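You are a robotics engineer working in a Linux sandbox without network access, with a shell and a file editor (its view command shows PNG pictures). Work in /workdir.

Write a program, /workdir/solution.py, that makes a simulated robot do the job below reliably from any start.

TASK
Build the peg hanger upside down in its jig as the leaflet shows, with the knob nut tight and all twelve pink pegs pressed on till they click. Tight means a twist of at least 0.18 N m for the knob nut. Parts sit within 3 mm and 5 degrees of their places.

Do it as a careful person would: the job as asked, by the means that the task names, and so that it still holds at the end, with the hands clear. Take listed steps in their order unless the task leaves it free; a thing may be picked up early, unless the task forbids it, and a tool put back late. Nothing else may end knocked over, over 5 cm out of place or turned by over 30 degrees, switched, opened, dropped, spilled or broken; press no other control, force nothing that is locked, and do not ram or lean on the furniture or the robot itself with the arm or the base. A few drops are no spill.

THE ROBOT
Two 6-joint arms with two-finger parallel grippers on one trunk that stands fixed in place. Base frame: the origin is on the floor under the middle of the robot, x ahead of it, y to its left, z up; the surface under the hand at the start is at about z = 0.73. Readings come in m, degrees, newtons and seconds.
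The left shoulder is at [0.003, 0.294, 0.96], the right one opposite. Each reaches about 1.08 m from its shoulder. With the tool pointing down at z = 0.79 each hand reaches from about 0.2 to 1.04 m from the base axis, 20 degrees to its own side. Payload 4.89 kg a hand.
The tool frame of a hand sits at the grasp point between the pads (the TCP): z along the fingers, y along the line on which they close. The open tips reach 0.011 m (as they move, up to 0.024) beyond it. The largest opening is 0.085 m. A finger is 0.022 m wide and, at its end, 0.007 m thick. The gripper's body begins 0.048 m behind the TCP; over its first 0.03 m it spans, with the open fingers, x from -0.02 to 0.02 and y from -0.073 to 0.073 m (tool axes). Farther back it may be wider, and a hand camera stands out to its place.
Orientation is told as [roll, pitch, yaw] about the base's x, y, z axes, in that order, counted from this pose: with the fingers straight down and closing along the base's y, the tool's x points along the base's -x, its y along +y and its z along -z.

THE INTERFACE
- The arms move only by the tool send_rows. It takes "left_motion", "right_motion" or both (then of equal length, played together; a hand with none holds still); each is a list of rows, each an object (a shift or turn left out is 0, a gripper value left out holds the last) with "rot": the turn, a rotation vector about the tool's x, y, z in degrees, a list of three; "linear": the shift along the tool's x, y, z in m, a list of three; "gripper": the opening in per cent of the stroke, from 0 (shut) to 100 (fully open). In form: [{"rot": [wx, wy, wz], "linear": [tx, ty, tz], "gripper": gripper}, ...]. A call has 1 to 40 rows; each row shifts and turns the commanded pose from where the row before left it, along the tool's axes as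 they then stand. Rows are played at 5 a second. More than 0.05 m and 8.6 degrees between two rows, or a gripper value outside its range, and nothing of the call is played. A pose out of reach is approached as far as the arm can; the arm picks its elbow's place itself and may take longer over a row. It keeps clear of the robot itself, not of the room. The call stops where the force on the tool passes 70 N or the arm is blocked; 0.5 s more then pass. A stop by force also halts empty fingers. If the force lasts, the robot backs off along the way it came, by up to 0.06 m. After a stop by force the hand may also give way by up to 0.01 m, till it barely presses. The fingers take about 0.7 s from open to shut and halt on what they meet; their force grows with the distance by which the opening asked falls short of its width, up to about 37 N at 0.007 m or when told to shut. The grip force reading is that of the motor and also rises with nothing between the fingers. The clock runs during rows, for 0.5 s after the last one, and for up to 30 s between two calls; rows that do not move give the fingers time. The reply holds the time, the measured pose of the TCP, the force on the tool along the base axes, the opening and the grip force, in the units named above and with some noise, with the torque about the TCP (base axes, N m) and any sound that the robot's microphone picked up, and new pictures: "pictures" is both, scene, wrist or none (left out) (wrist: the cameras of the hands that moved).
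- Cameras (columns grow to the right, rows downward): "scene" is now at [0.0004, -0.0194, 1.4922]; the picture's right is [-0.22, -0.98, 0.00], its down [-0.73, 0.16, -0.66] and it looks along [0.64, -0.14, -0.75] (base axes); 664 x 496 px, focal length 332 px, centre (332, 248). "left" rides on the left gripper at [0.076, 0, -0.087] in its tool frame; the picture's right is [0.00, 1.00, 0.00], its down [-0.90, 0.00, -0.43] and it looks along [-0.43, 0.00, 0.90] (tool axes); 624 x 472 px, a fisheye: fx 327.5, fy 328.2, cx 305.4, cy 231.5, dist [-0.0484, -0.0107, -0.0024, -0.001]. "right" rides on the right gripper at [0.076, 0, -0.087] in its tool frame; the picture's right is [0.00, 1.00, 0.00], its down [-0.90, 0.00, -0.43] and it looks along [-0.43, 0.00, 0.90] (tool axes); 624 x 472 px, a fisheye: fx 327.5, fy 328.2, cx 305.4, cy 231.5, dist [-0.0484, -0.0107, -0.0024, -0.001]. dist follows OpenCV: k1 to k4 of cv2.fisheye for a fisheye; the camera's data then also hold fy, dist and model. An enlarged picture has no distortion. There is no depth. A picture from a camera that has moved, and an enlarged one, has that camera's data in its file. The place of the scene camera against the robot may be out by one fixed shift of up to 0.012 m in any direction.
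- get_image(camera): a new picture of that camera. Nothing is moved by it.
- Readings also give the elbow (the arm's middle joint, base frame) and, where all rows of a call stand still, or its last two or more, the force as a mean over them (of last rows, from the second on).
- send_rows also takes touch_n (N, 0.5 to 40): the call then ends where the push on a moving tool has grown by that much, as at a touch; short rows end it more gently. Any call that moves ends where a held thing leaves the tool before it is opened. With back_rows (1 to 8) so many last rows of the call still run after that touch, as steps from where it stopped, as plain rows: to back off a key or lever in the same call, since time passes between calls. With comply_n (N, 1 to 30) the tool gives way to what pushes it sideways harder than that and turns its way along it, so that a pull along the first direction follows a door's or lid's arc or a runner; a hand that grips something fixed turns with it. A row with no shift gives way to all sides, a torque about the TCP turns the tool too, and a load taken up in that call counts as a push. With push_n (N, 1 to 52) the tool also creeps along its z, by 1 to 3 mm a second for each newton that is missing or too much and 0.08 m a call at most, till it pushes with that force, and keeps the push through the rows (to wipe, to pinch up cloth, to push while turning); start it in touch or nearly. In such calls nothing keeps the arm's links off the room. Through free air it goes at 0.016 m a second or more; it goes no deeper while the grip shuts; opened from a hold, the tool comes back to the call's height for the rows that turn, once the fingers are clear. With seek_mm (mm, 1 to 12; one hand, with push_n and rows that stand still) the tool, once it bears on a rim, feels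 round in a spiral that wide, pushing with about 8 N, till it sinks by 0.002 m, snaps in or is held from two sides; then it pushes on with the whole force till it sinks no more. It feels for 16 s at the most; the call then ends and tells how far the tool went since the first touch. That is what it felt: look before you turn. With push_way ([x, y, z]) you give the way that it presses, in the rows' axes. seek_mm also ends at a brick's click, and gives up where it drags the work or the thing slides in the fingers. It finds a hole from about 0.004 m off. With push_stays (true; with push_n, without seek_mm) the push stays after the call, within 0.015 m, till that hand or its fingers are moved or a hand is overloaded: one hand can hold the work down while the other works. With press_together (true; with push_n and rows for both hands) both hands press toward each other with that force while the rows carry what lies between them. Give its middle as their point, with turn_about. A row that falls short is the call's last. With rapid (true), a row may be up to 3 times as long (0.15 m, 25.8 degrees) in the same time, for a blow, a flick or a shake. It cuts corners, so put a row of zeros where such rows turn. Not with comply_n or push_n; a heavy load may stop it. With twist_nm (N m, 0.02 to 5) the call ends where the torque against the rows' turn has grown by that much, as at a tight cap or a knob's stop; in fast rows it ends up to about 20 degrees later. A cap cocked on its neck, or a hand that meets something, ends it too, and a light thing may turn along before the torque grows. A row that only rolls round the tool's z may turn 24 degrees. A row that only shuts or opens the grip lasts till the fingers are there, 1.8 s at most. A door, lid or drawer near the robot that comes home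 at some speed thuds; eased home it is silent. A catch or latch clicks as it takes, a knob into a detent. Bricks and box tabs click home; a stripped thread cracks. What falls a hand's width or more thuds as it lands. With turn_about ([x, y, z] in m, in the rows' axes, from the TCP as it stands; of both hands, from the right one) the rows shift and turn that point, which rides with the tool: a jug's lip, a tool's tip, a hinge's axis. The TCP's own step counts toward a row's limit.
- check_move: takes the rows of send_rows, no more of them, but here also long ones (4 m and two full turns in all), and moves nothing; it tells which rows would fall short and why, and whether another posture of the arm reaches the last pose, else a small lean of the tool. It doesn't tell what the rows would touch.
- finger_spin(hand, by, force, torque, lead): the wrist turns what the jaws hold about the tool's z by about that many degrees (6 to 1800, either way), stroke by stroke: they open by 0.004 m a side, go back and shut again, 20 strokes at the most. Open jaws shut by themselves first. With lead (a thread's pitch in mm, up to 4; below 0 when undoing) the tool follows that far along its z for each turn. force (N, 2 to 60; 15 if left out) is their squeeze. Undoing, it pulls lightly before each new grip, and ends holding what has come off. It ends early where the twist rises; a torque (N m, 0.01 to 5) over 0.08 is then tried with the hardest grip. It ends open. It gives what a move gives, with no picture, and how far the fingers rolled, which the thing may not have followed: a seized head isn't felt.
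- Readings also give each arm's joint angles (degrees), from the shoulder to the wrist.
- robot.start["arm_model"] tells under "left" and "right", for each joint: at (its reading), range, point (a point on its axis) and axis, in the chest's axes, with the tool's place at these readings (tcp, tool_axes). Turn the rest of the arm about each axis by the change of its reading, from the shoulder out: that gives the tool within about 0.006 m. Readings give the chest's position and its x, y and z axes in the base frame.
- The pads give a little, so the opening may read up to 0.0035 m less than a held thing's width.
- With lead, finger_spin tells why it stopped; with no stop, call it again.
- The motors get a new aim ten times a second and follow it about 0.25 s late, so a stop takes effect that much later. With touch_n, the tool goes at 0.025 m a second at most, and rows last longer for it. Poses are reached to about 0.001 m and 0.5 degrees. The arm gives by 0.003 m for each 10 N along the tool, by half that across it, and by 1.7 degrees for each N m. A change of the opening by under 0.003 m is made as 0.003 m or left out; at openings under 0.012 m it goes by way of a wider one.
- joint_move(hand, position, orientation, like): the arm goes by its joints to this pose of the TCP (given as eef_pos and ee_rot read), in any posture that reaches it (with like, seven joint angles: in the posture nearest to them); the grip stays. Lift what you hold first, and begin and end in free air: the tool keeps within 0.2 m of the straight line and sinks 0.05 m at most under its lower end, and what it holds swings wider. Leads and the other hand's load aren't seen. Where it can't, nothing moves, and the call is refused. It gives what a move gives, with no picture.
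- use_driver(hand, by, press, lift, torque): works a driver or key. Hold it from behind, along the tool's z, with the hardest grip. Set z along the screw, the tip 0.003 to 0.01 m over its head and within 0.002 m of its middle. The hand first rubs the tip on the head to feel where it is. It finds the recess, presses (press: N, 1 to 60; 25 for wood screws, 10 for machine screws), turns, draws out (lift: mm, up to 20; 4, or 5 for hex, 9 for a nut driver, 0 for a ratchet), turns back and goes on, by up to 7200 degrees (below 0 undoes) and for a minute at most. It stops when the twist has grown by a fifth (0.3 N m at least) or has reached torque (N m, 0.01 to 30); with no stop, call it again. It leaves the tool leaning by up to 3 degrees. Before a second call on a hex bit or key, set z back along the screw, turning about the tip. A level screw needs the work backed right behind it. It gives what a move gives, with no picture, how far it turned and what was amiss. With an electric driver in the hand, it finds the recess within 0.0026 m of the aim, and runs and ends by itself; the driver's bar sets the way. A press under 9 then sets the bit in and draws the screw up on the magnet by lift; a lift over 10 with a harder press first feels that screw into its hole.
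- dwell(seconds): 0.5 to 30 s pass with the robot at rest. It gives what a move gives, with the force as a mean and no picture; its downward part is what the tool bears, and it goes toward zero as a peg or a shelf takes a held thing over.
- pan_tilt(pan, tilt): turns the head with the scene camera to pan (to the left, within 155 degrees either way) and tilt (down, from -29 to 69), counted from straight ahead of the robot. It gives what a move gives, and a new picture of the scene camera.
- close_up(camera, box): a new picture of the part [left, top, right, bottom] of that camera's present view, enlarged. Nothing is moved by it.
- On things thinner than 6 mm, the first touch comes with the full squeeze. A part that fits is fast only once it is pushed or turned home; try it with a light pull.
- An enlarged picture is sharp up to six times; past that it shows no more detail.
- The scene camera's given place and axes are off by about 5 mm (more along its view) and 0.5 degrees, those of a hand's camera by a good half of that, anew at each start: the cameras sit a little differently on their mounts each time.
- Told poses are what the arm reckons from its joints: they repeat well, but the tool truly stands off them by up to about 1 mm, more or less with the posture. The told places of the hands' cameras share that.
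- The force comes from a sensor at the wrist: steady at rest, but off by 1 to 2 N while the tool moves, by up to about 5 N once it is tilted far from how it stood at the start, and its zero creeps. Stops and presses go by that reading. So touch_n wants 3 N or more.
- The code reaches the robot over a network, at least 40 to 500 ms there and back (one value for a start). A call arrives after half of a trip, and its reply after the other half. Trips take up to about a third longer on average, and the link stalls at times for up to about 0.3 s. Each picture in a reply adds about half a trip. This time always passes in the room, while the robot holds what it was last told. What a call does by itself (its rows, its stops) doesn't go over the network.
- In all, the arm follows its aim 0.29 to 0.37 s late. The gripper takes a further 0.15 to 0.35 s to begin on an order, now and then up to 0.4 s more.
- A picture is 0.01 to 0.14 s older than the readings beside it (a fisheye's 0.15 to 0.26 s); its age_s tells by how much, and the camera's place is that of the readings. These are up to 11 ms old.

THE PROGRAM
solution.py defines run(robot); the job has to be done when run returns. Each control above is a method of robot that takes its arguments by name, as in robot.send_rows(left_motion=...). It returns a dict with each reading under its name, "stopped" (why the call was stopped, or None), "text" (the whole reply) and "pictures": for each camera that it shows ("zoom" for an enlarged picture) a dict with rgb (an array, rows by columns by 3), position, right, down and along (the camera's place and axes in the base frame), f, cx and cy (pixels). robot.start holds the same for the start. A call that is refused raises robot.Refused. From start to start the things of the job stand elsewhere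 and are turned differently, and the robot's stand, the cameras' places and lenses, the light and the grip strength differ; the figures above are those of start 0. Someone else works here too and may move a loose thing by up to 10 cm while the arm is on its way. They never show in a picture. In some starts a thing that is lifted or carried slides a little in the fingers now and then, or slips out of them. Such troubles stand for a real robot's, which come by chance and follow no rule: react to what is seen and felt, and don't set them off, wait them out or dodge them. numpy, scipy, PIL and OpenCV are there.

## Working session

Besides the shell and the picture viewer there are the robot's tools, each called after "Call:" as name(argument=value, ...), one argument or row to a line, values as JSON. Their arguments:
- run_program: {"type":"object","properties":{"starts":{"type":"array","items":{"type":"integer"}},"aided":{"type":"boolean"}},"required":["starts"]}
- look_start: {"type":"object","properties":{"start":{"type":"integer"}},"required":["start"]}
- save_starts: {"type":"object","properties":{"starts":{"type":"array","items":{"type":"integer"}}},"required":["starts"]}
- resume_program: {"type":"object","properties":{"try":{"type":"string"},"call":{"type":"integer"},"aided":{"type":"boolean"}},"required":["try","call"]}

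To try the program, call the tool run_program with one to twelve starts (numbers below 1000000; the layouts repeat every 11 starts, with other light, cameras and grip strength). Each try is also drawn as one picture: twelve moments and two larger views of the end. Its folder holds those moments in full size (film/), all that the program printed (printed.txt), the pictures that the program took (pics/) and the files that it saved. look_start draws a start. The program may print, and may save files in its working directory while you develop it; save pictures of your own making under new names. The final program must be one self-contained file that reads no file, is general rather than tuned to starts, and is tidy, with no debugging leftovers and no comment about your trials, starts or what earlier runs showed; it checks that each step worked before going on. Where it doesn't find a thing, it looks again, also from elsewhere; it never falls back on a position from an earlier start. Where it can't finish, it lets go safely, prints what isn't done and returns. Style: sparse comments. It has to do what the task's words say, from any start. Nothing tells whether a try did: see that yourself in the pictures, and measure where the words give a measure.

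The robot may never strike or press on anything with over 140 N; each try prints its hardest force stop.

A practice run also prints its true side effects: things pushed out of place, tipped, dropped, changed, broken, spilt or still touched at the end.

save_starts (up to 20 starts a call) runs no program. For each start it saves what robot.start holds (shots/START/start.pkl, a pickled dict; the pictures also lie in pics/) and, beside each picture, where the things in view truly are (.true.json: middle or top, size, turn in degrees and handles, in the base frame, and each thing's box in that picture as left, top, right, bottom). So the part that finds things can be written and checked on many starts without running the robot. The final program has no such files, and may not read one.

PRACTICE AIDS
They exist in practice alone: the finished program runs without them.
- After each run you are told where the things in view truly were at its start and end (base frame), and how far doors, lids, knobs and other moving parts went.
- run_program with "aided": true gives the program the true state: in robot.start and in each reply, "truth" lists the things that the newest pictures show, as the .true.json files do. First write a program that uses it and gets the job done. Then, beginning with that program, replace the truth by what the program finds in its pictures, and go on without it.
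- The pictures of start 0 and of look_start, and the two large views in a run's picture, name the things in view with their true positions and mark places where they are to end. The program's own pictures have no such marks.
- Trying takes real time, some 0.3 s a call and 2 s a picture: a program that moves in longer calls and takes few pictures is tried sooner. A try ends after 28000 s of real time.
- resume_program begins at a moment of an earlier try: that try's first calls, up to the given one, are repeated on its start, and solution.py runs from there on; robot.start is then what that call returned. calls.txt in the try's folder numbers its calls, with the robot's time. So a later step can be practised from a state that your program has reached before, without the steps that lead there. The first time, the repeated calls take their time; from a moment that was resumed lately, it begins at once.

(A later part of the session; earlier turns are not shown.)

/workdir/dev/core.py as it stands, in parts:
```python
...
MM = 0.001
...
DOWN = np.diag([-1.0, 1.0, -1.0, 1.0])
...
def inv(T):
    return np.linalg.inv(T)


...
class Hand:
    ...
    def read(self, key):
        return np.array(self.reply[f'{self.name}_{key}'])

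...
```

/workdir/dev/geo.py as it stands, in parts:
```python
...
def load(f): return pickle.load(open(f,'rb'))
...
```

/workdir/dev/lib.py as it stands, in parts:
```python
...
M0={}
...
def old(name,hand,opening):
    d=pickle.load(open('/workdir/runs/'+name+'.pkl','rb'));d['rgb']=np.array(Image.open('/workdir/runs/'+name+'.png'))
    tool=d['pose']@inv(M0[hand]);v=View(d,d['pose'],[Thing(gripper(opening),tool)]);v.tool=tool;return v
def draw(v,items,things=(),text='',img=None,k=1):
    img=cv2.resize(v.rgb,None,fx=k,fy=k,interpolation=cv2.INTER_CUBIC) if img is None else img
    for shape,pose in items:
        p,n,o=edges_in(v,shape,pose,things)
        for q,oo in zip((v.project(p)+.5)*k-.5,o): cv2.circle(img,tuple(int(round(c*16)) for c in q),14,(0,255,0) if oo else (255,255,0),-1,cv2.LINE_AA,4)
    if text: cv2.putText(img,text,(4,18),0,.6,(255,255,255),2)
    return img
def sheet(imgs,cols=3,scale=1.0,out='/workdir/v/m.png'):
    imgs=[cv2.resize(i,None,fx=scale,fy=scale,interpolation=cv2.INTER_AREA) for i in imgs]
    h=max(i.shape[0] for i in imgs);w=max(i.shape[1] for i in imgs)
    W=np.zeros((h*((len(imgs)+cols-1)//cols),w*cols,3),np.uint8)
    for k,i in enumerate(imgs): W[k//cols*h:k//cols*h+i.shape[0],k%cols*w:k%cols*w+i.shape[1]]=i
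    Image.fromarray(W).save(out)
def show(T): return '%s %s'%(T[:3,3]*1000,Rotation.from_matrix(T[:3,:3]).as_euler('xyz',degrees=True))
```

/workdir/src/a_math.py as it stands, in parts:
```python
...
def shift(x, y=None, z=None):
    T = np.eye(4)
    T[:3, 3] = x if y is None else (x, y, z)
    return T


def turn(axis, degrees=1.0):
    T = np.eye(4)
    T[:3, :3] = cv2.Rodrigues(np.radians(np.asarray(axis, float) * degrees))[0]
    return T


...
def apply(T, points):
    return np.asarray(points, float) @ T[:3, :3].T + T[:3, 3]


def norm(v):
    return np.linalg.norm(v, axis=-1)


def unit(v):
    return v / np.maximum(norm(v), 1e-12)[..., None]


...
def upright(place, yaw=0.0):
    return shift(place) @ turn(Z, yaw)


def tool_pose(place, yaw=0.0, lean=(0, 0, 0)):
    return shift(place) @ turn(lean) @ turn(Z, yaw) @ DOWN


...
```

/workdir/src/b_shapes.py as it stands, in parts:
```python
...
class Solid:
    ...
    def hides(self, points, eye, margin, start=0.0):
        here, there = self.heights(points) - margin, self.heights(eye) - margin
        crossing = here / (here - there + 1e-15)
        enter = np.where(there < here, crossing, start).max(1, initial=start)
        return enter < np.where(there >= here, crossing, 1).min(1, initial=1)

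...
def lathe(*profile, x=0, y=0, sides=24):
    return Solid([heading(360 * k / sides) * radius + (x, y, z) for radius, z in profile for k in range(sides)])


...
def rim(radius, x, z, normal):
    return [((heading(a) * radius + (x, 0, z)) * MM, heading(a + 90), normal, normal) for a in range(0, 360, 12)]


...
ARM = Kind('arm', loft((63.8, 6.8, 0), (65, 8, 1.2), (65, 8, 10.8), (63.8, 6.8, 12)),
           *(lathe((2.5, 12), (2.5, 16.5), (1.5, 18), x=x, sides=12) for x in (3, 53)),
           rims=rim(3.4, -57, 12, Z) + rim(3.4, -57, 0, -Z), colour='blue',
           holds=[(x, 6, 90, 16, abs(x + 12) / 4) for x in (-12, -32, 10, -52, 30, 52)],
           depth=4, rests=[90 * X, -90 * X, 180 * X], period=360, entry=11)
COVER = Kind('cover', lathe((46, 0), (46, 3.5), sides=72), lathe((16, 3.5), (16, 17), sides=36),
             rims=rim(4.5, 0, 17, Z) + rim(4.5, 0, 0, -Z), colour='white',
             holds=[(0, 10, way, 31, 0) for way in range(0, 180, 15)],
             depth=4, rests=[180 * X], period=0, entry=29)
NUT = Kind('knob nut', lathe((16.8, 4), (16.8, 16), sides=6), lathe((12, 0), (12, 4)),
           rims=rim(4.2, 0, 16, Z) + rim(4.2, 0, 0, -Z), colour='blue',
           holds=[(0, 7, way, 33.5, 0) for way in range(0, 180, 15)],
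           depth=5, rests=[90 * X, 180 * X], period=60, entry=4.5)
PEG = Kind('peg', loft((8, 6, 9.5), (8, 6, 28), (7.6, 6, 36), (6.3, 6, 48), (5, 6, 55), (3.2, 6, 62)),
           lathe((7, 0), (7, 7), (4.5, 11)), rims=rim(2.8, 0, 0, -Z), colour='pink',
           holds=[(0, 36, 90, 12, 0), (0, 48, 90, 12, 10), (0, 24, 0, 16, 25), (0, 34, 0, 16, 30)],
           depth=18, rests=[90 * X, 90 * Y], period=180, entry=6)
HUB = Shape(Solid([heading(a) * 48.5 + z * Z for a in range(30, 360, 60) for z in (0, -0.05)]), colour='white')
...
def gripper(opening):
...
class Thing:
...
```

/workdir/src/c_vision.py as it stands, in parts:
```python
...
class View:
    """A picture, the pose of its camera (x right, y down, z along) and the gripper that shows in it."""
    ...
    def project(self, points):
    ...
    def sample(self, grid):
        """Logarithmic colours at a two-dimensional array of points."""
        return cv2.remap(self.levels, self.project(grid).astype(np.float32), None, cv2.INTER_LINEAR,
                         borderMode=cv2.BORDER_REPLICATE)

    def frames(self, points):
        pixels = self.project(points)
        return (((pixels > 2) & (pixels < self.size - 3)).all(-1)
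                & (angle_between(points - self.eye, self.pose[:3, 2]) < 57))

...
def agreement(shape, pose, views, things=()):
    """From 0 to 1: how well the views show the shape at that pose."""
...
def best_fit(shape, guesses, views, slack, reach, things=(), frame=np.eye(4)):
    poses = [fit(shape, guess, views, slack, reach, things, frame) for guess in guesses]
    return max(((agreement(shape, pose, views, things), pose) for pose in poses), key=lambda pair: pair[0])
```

View /workdir/v/m.png

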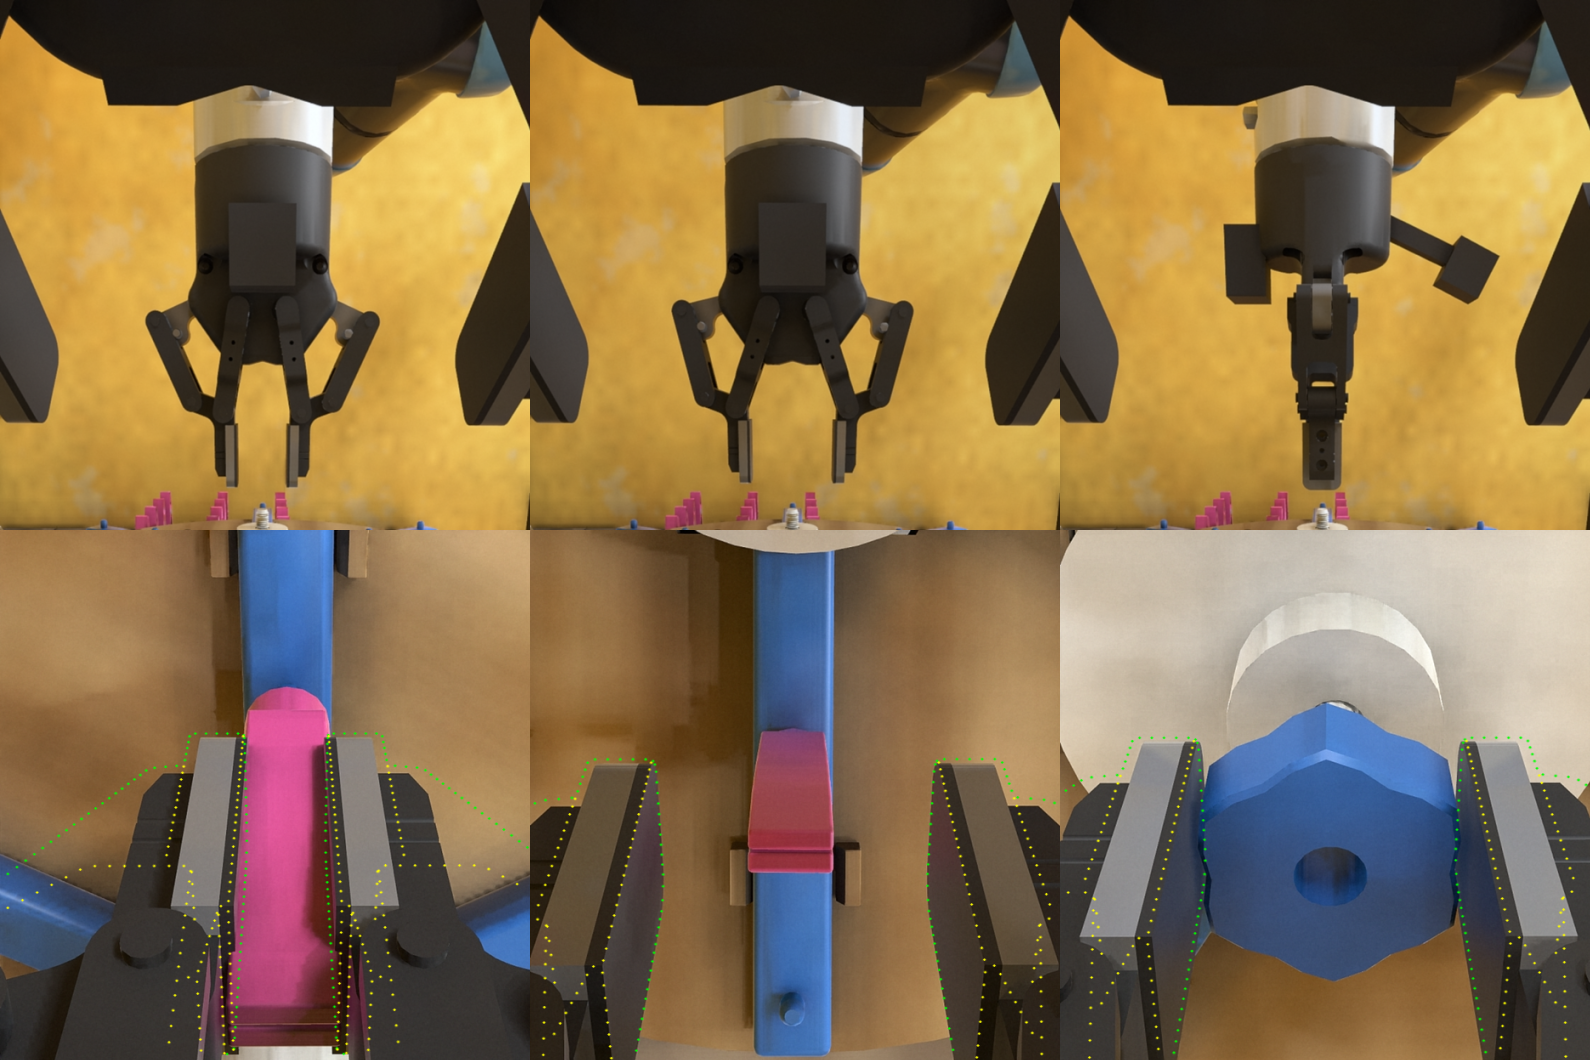

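```bash
cd /workdir/dev; python3 - <<'EOF'
import re
p='../src/b_shapes.py';s=open(p).read()
s=s.replace("return enter < np.where(there >= here, crossing, 1).min(1, initial=1)","return (enter < np.where(there >= here, crossing, 1).min(1, initial=1)) & (there > 0).any()")
open(p,'w').write(s)
EOF
cat > t2.py <<'EOF'
from lib import *
ims=[]
for n,w,yaw in (('grip_f0.03',.03,90),('grip_s',.05,0)):
    v=old('009_start0/'+n,'left',.085)
    ims.append(draw(v,[(gripper(w),tool_pose([.5196,-.1398,.8897],yaw))])[::-1,::-1])
FL=(20,20,.3,.2,.2,20)
def go(n,h,w,kind,T,slack=FL,rel=False,reach=.007):
    v=old(n,h,w);t=time.time()
    if rel: T=v.tool@T
    P=fit(kind,T,[v],slack,reach,frame=v.tool if rel else np.eye(4));a=agreement(kind,P,[v])
    print(n,show(DOWN@inv(v.tool)@P if rel else P),'%.2f'%a,'%.2fs'%(time.time()-t));ims.append(draw(v,[(kind,P)],text=n[11:]))
go('008_start0/arm0_0','left',.036,ARM,upright([.397,.044,.73],-25))
go('008_start0/arm0_1','left',.016,ARM,DOWN@shift(0,0,-.0265),(5,.5,5,.5,10,.5),True)
go('008_start0/cov_0','right',.05,COVER,upright([.373,-.333,.7293],0))
go('008_start0/cov_1','right',.031,COVER,DOWN@shift(0,0,-.0295),(5,.5,5,.5,10,.5),True)
go('009_start0/nut0','right',.05,NUT,upright([.376,-.516,.7293],-110))
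go('010_start0/nut3','right',.0333,NUT,DOWN@shift(0,0,-.0255),(5,.5,5,.5,10,10),True)
go('011_start0/peg0_0','right',.034,PEG,upright([.502,-.341,.7393],-85))
go('011_start0/peg0_2','right',.012,PEG,DOWN@shift(0,0,-.041),(5,.5,5,.5,10,.5),True)
go('011_start0/peg2_2','right',.012,PEG,DOWN@shift(0,0,-.041),(5,.5,5,.5,10,.5),True)
go('011_start0/peg3_0','right',.034,PEG,upright([.502,-.387,.7393],-85))
sheet(ims,4,.72)
EOF
python3 t2.py
```

```text
008_start0/arm0_0 [394.22  41.74 730.13] [  0.     0.03 -20.56] 0.94 0.05s
008_start0/arm0_1 [  2.     0.2  -24.98] [-0.04 -5.2   0.05] 0.93 0.03s
008_start0/cov_0 [ 370.49 -329.32  730.35] [ 0.07 -0.29 -1.49] 0.96 0.08s
008_start0/cov_1 [  0.01   0.01 -28.69] [ 0.11 -0.1  -0.02] 0.86 0.04s
009_start0/nut0 [ 373.81 -517.23  729.41] [   0.     -0.   -117.23] 0.91 0.03s
010_start0/nut3 [ -0.02   0.01 -24.57] [-0.01  1.76  1.53] 0.92 0.03s
011_start0/peg0_0 [ 499.36 -342.59  739.19] [  0.07   0.04 -89.74] 0.93 0.03s
011_start0/peg0_2 [ -0.43  -0.23 -42.1 ] [-0.06 -3.41  0.05] 0.63 0.02s
011_start0/peg2_2 [ -1.2    0.12 -41.22] [-0.18 -0.57 -0.05] 0.79 0.02s
011_start0/peg3_0 [ 499.49 -388.31  739.21] [  0.01  -0.08 -88.63] 0.83 0.03s
```

View /workdir/v/m.png

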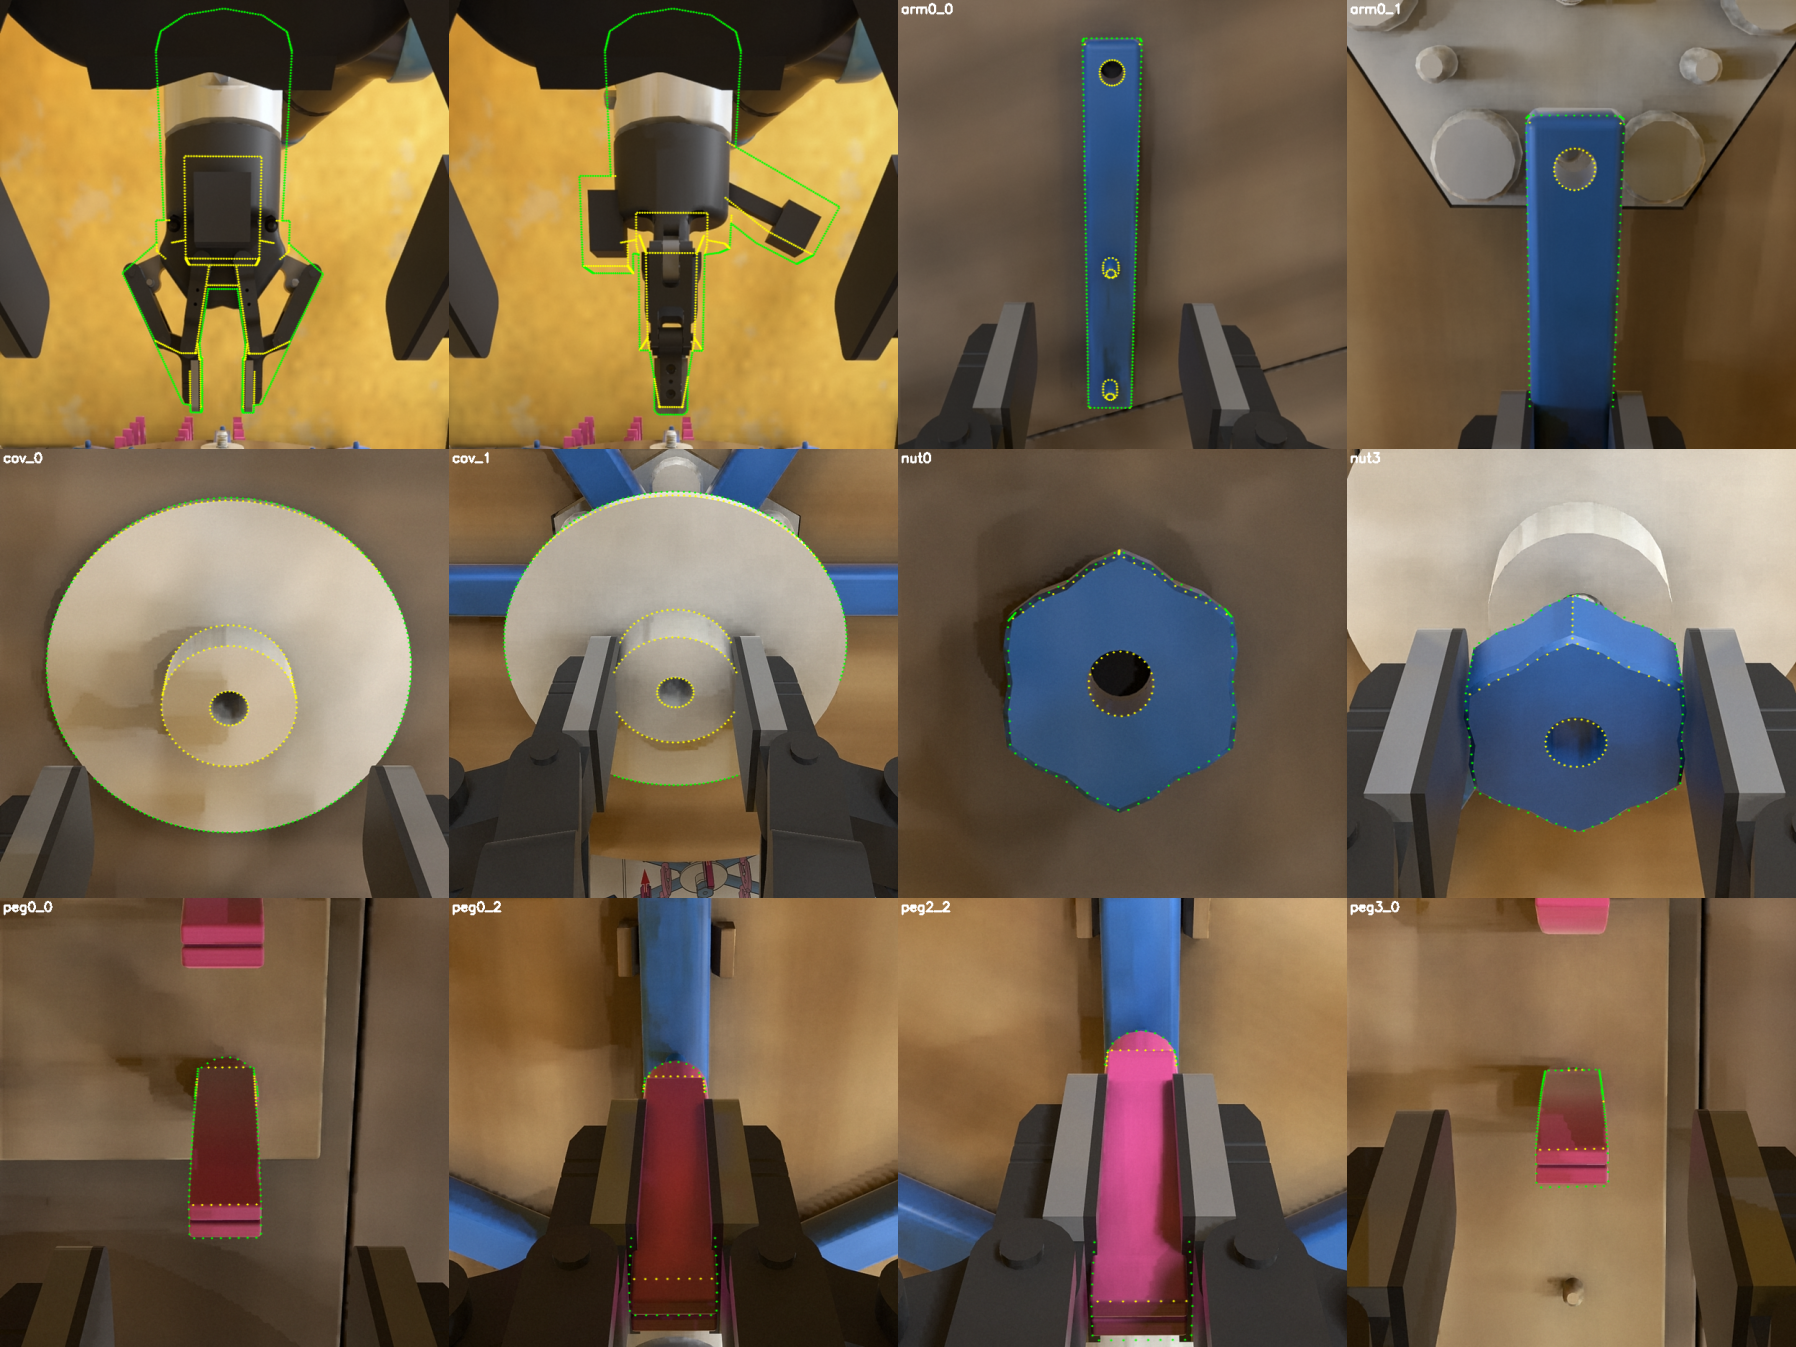

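```bash
cd /workdir/dev; grep -A1 "TRUE hanger arm" ../runs/008_start0/printed.txt | grep TRUE | head -12; cat > t3.py <<'EOF'
from lib import *
ims=[]
FL=(20,20,.3,.2,.2,20)
def crop(v,kind,P,pt,k=3,r=75):
    im=draw(v,[(kind,P)],k=k);u=(v.project(apply(P,np.array(pt)*MM))*k).astype(int)
    im=np.pad(im,((r*k,r*k),(r*k,r*k),(0,0)));c=im[u[1]:u[1]+2*r*k,u[0]:u[0]+2*r*k]
    ims.append((255*(c/255.)**.7).astype(np.uint8))
for k,xy in ((0,(.5,-.343)),(3,(.5,-.389))):
    v=old(f'011_start0/peg{k}_0','right',.034);P=fit(PEG,upright([*xy,.7393],-90),[v],FL,.004)
    crop(v,PEG,P,(0,0,62));
    v=old(f'011_start0/peg{k}_1','right',.012);crop(v,PEG,P,(0,0,62));crop(v,PEG,P,(5,0,5))
    Q=inv(v.tool)@P;print(show(DOWN@Q))
    v=old(f'011_start0/peg{k}_2','right',.012);crop(v,PEG,v.tool@Q,(0,0,62))
for k in (0,1,2,4):
    v=old(f'008_start0/arm{k}_1','left',.016);P=v.tool@DOWN@shift(0,0,-.0265);crop(v,ARM,P,(-57,0,12),2,112)
sheet(ims,4,.9)
EOF
python3 t3.py
```

```text
    TRUE hanger arm [0.521, -0.225, 0.834] -90.0 1 [0.824, 0.844] 
    TRUE hanger arm [0.521, -0.225, 0.819] -90.0 0 [0.81, 0.828] 
    TRUE hanger arm [0.595, -0.182, 0.837] -30.0 0 [0.828, 0.846] 
    TRUE hanger arm [0.594, -0.182, 0.819] -30.0 0 [0.81, 0.828] 
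    TRUE hanger arm [0.448, -0.182, 0.836] -150.0 0 [0.827, 0.845] 
    TRUE hanger arm [0.448, -0.182, 0.819] -150.0 0 [0.81, 0.828] 
    TRUE hanger arm [0.446, -0.097, 0.833] 150.0 1 [0.823, 0.842] 
    TRUE hanger arm [0.446, -0.097, 0.819] 150.0 0 [0.81, 0.828] 
    TRUE hanger arm [0.52, -0.054, 0.836] 90.0 0 [0.826, 0.845] 
    TRUE hanger arm [0.52, -0.055, 0.819] 90.0 0 [0.81, 0.828] 
[ -1.36   0.16 -41.01] [   0.17   -0.06 -179.57]
[ 12.2   -0.63 -38.67] [   0.41   19.95 -178.59]
```

View /workdir/v/m.png

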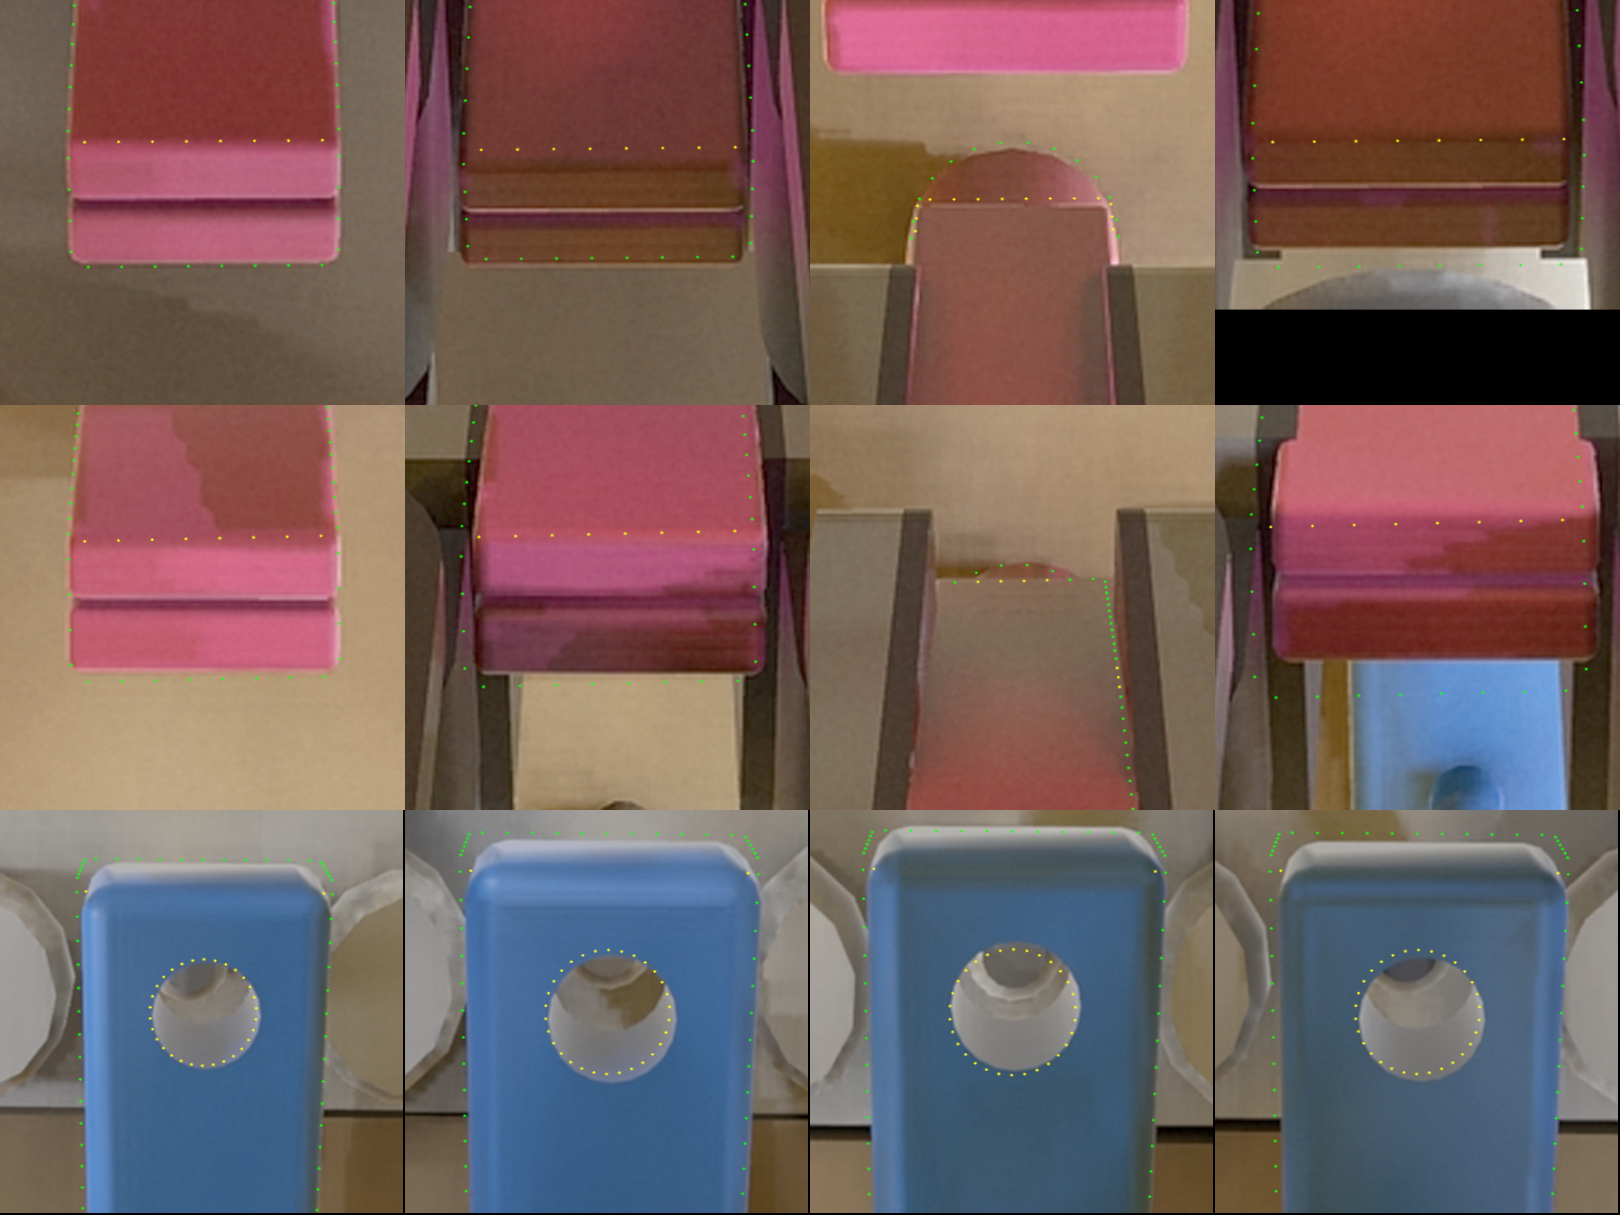

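```bash
cd /workdir/src; python3 - <<'EOF'
p='b_shapes.py';s=open(p).read()
s=s.replace("""(5, 6, 55), (3.2, 6, 62)),
           lathe((7, 0), (7, 7), (4.5, 11)), rims=rim(2.8, 0, 0, -Z), colour='pink',""","""(5, 6, 55), (2.9, 6, 62)),
           lathe((7, 0), (7, 7), (4.5, 11)), colour='pink',
           rims=rim(2.8, 0, 0, -Z) + [(np.array([0, y, 62]) * MM, Y, Z, Z) for y in range(-4, 5)],""")
s=s.replace("holds=[(x, 6, 90, 16, abs(x + 12) / 4) for x in (-12, -32, 10, -52, 30, 52)]","holds=[(x, 5, 90, 16, abs(x) / 2) for x in (0, -18, 18, -36, 36, -54, 54)]")
open(p,'w').write(s)
EOF
cat >> c_vision.py <<'EOF'
def grid(xs, ys, z):
    return np.stack([*np.meshgrid(xs, ys, indexing='ij'), np.full((len(xs), len(ys)), z)], -1)


def peaks(score, size, least):
    found = np.argwhere((score == ndimage.maximum_filter(score, size)) & (score > least))
    return sorted(map(tuple, found), key=lambda cell: -score[cell])


def jig_places(view, level):
    """Places of a pale hub in a round wooden board, the likeliest first."""
    cell = 3 * MM
    points = grid(np.arange(0.1, 1.1, cell), np.arange(-0.8, 0.8, cell), level)
    levels = view.sample(points)
    radius = norm(grid(np.arange(-60, 61), np.arange(-60, 61), 0)) * cell

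    def band(image, inner, outer):
        ring = (radius >= inner) & (radius < outer)
        return cv2.filter2D(image, -1, ring / ring.sum())

    pale, warm = levels[..., 2], levels[..., 0] - levels[..., 2]
    board = band(pale, 0.06, 0.14)
    mottle = np.sqrt(np.abs(band(pale ** 2, 0.06, 0.14) - board ** 2))
    score = np.minimum(band(pale, 0, 0.04) - board, 4 * (band(warm, 0.06, 0.15) - band(warm, 0.16, 0.18))) - mottle
    return [points[at] for at in peaks(score * view.frames(points), 41, 0.1)[:3]]


def bench_end(view, bench, side):
    """How far to that side (1 left, -1 right) the bench top ends, or None where no end is in view."""
    ys = side * np.arange(0.3, 0.75, 2 * MM)
    points = apply(bench, grid(np.arange(-0.1, 0.33, 5 * MM), ys, 0))
    slope = ndimage.gaussian_filter1d(view.sample(points), 3, axis=1, order=1) * view.frames(points)[..., None]
    step = 7.5 * norm(np.median(slope, 0))
    return abs(ys[step.argmax()]) if step.max() > 0.2 else None


def solve_mount(mount, hub, sightings):
    """The camera's mount and the hub's pose from pairs of a tool pose and the hub in the camera's frame."""
    def unpack(x):
        return mount @ shift(x[:3] * MM) @ turn(x[3:6]), hub @ upright((x[6] * MM, x[7] * MM, 0), x[8])

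    def errors(x):
        camera, place = unpack(x)
        return np.ravel([(unit(apply(inv(tool @ camera) @ place, HUB.corners)) - unit(apply(seen, HUB.corners)))
                         * norm(seen[:3, 3]) / MM for tool, seen in sightings])

    result = least_squares(errors, np.zeros(9), loss='soft_l1', f_scale=0.3)
    return *unpack(result.x), np.sqrt(np.mean(result.fun ** 2)) * MM


EOF
cd ../dev; cat > t4.py <<'EOF'
from lib import *
for s in range(31):
    d=pickle.load(open(f'../shots/{s}/start.pkl','rb'));v=View(d['pictures']['scene']);t=time.time()
    J=jig_places(v,.81);H=np.array([.52,-.14,.73])+(np.array([.05,-.05,0]) if s%11==4 else 0)
    print(s,[(j-H)[:2]*1000 for j in J],bench_end(v,shift(H),-1),bench_end(v,shift(H),1),'%.2f'%(time.time()-t))
MOUNT=shift(0.076, 0, -0.087) @ turn(Y, -25.5) @ turn(Z, 90)
ims=[]
for h,z in (('right',.8093),('left',.8103)):
    S=[]
    for i in range(14):
        p=pickle.load(open(f'../runs/004_start0/cal_{h}_{i}.pkl','rb'))
        if 'rgb' not in p: p['rgb']=np.array(Image.open(f'../runs/004_start0/cal_{h}_{i}.png'))
        T=shift(p['read'][h+'_eef_pos']);T[:3,:3]=Rotation.from_euler('xyz',p['read'][h+'_ee_rot'],degrees=True).as_matrix();T=T@DOWN
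        v=View(p,T@MOUNT,[Thing(gripper(.085),T)])
        a,P=best_fit(HUB,[upright([.523,-.143,.81],33)],[v],(20,20,10,1,1,20),.01)
        S.append((T,inv(v.pose)@P))
        if i in(0,3,9): ims.append(draw(v,[(HUB,P)],text='%.2f'%a))
    for use in (range(14),(4,9,10,2,6),(4,9,10,2,3,6)):
        M,H,e=solve_mount(MOUNT,upright([.52,-.14,z],30),[S[i] for i in use])
        print(h,show(inv(M0[h])@M),show(H),e*1000)
sheet(ims,3,.8)
EOF
python3 t4.py
```

```text
0 [array([-3.,  6.])] 0.46600000000000014 0.47400000000000014 0.10
1 [array([  9., -12.])] 0.48400000000000015 0.4500000000000001 0.07
2 [array([ -6., -12.])] 0.48000000000000015 0.49600000000000016 0.07
3 [array([12.,  3.])] 0.46400000000000013 0.47000000000000014 0.06
4 [array([1., 2.]), array([529., 425.])] 0.46400000000000013 None 0.07
5 [array([12.,  0.]), array([-420., -660.])] 0.47000000000000014 None 0.07
6 [array([-12.,  -3.]), array([-420.,  744.])] 0.46800000000000014 None 0.07
7 [array([ 15., -12.]), array([-132., -141.])] 0.48400000000000015 None 0.06
8 [array([-9.,  0.])] 0.47200000000000014 0.5120000000000002 0.07
9 [array([-12.,   6.]), array([-420.,  702.])] 0.4560000000000001 None 0.06
10 [array([6., 9.]), array([-417.,  702.])] 0.46200000000000013 0.47200000000000014 0.07
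11 [array([ -6., -21.]), array([-420.,  669.])] 0.48600000000000015 0.48000000000000015 0.07
12 [array([-15.,  -3.])] 0.46800000000000014 0.49600000000000016 0.07
13 [array([9., 0.]), array([-420.,  729.])] 0.47400000000000014 None 0.07
14 [array([6., 0.])] 0.47400000000000014 0.46400000000000013 0.07
15 [array([ 415., -610.]), array([4., 2.])] 0.4500000000000001 0.45800000000000013 0.07
16 [array([9., 0.]), array([-312.,  231.])] 0.46600000000000014 0.46800000000000014 0.07
17 [array([-12.,   3.])] 0.47000000000000014 None 0.06
18 [array([-6., -3.]), array([-420.,  723.])] 0.47400000000000014 0.5060000000000002 0.07
19 [array([9., 3.])] 0.46400000000000013 0.47200000000000014 0.07
20 [array([12., -6.])] 0.48000000000000015 None 0.07
21 [array([12.,  6.])] 0.46000000000000013 None 0.07
22 [array([9., 3.])] 0.46000000000000013 0.47000000000000014 0.07
23 [array([0., 6.])] 0.46400000000000013 None 0.06
24 [array([ 6., -6.]), array([-420.,  699.])] 0.47600000000000015 0.5100000000000002 0.07
25 [array([-420.,  729.]), array([0., 6.])] 0.46600000000000014 0.47000000000000014 0.07
26 [array([-5.,  5.])] 0.46200000000000013 0.4540000000000001 0.07
27 [array([-9.,  9.])] 0.46200000000000013 0.47400000000000014 0.07
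28 [array([6., 3.]), array([579., 453.])] 0.46800000000000014 0.5080000000000002 0.07
29 [array([-420.,  720.]), array([ 3., -3.])] 0.47400000000000014 None 0.06
30 [array([15.,  0.])] 0.47000000000000014 0.46400000000000013 0.07
right [-0.08 -0.01  0.56] [ 0.05 -0.   -0.  ] [ 519.19 -139.75  809.3 ] [ 0.    0.   30.02] 0.08399629479813703
right [-0.1  -0.25  0.5 ] [-0.02 -0.01  0.05] [ 519.22 -139.71  809.3 ] [ 0.    0.   29.96] 0.06489226518064195
right [-0.11 -0.09  0.52] [ 0.04 -0.    0.06] [ 519.18 -139.69  809.3 ] [ 0.    0.   29.96] 0.07728612749322772
left [-0.08 -0.04  0.36] [ 0.02 -0.   -0.  ] [ 519.56 -139.85  810.3 ] [ 0.    0.   30.09] 0.11160733999741229
left [0.07 0.05 0.22] [ 0.04 -0.07 -0.06] [ 519.48 -140.01  810.3 ] [ 0.    0.   30.13] 0.10899020920180698
left [-0.28  0.21  0.27] [ 0.09  0.04 -0.02] [ 519.49 -139.89  810.3 ] [ 0.    0.   30.11] 0.13048386774809245
```

View /workdir/v/m.png

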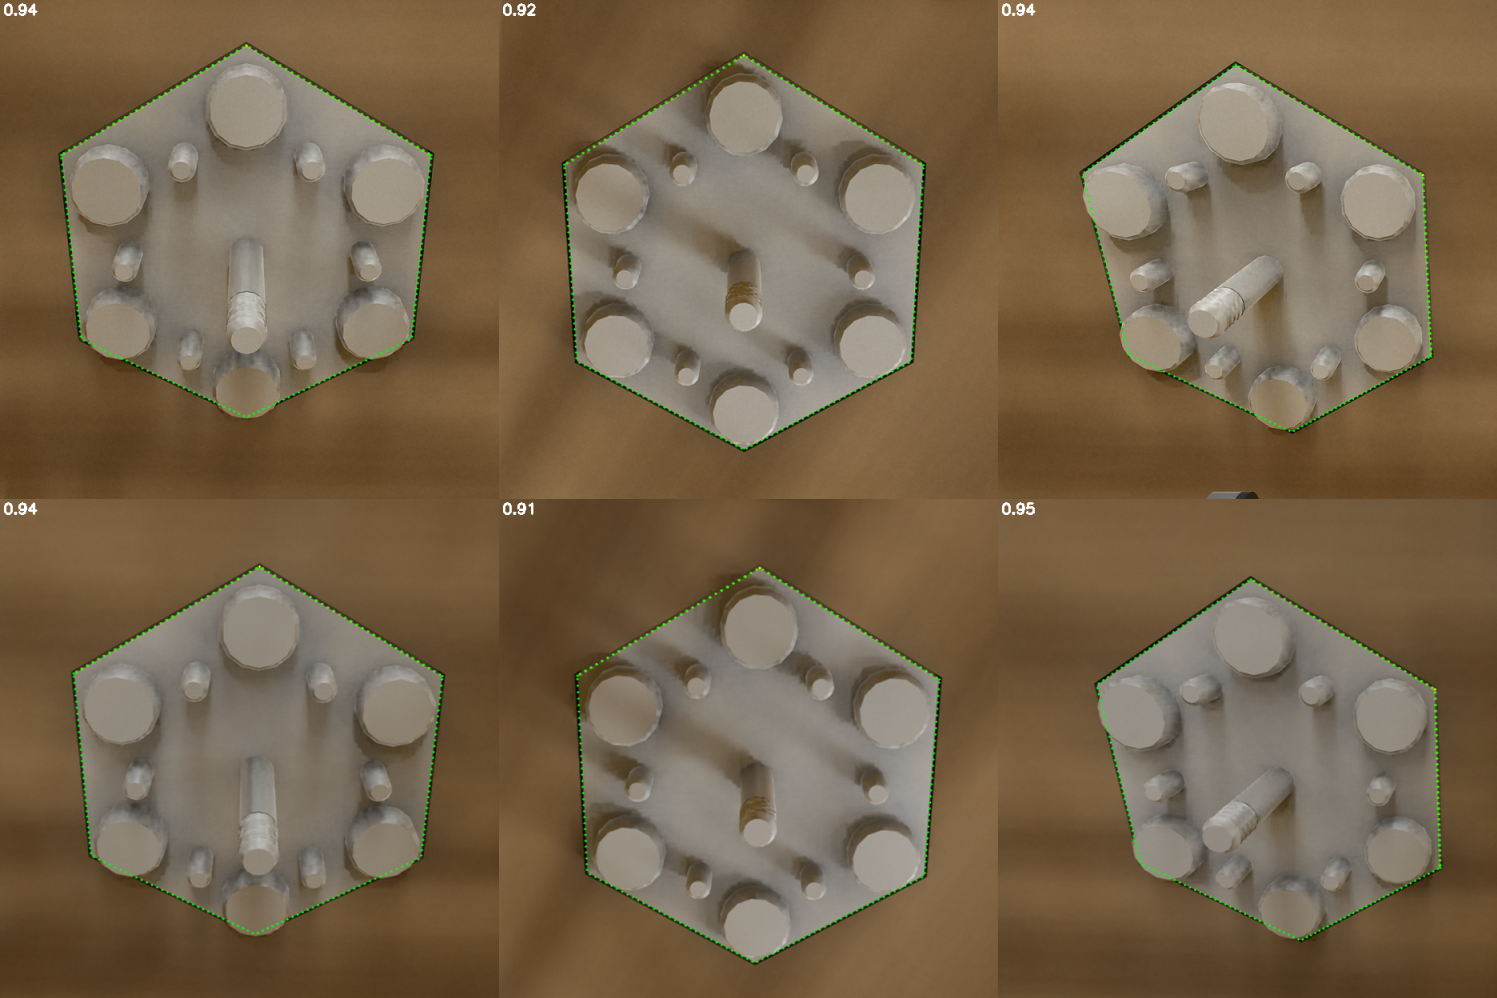

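```bash
cd /workdir/dev; cat > t5.py <<'EOF'
from lib import *
ims=[]
for s,c in ((14,'scene'),(15,'scene'),(0,'left'),(0,'right'),(6,'left'),(4,'right')):
    d=pickle.load(open(f'../shots/{s}/start.pkl','rb'));v=View(d['pictures'][c])
    H=np.array([.52,-.14,.73])+(np.array([.05,-.05,0]) if s%11==4 else 0)
    g=grid(np.arange(.4,-.3,-.0015),np.arange(.7,-.6,-.0015),0)
    im=(255*((np.exp(v.sample(g+H))-12).clip(0,255)/255)**.7).astype(np.uint8)
    for x in np.arange(-.3,.41,.1):
        for y in np.arange(-.6,.71,.1): cv2.drawMarker(im,(int(round((.7-y)/.0015)),int(round((.4-x)/.0015))),(0,255,0),0,5)
    cv2.putText(im,f'{s} {c}',(4,18),0,.6,(255,255,255),2);ims.append(im)
sheet(ims,2)
for s in range(11):
    H=np.array([.52,-.14,.73])+(np.array([.05,-.05,0]) if s%11==4 else 0)
    T=[t for t in json.load(open(f'../shots/{s}/pics/000_scene.true.json'))['things'] if 'arm' in t['name']]
    print(s,[(int(round((t['centre'][0]-H[0])*1000)),int(round((t['centre'][1]-H[1])*1000)),int(t['yaw'])) for t in T])
EOF
python3 t5.py
```

```text
0 [(-126, 181, -21), (-97, 281, -8), (-85, 372, 15), (53, 172, 8), (166, 273, 23), (121, 364, 19)]
1 [(-127, 219, -2), (-53, 163, 5), (-84, 353, 19), (182, 191, 21), (68, 283, 10), (130, 363, -29)]
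2 [(-106, 159, 3), (-91, 261, -24), (-135, 354, 8), (142, 201, 10), (116, 246, 0), (94, 304, 16)]
3 [(-127, 186, -6), (-114, 251, 17), (-128, 340, -3), (148, 201, 9), (122, 290, 3), (48, 363, 24)]
4 [(-7, 167, 0), (-107, 241, 5), (-118, 374, 1), (157, 190, 1), (70, 254, -5), (39, 377, 8)]
5 [(-122, 146, 14), (-98, 221, -5), (-117, 306, -31), (139, 185, 24), (165, 273, -1), (49, 342, -8)]
6 [(-135, 130, -4), (-141, 216, 15), (-94, 366, 10), (166, 166, -7), (31, 236, -10), (165, 290, -7)]
7 [(-111, 199, 1), (-117, 282, -1), (-123, 334, -1), (47, 208, -13), (91, 269, 7), (36, 341, -24)]
8 [(-139, 187, 11), (-134, 281, 6), (-54, 371, -2), (133, 204, 19), (79, 284, 12), (111, 337, 2)]
9 [(-109, 200, -9), (-116, 275, 21), (17, 374, 6), (61, 205, 5), (91, 257, 7), (121, 309, -5)]
10 [(-103, 175, -11), (-119, 253, 20), (-101, 353, -3), (143, 178, -21), (112, 270, 22), (67, 358, 29)]
```

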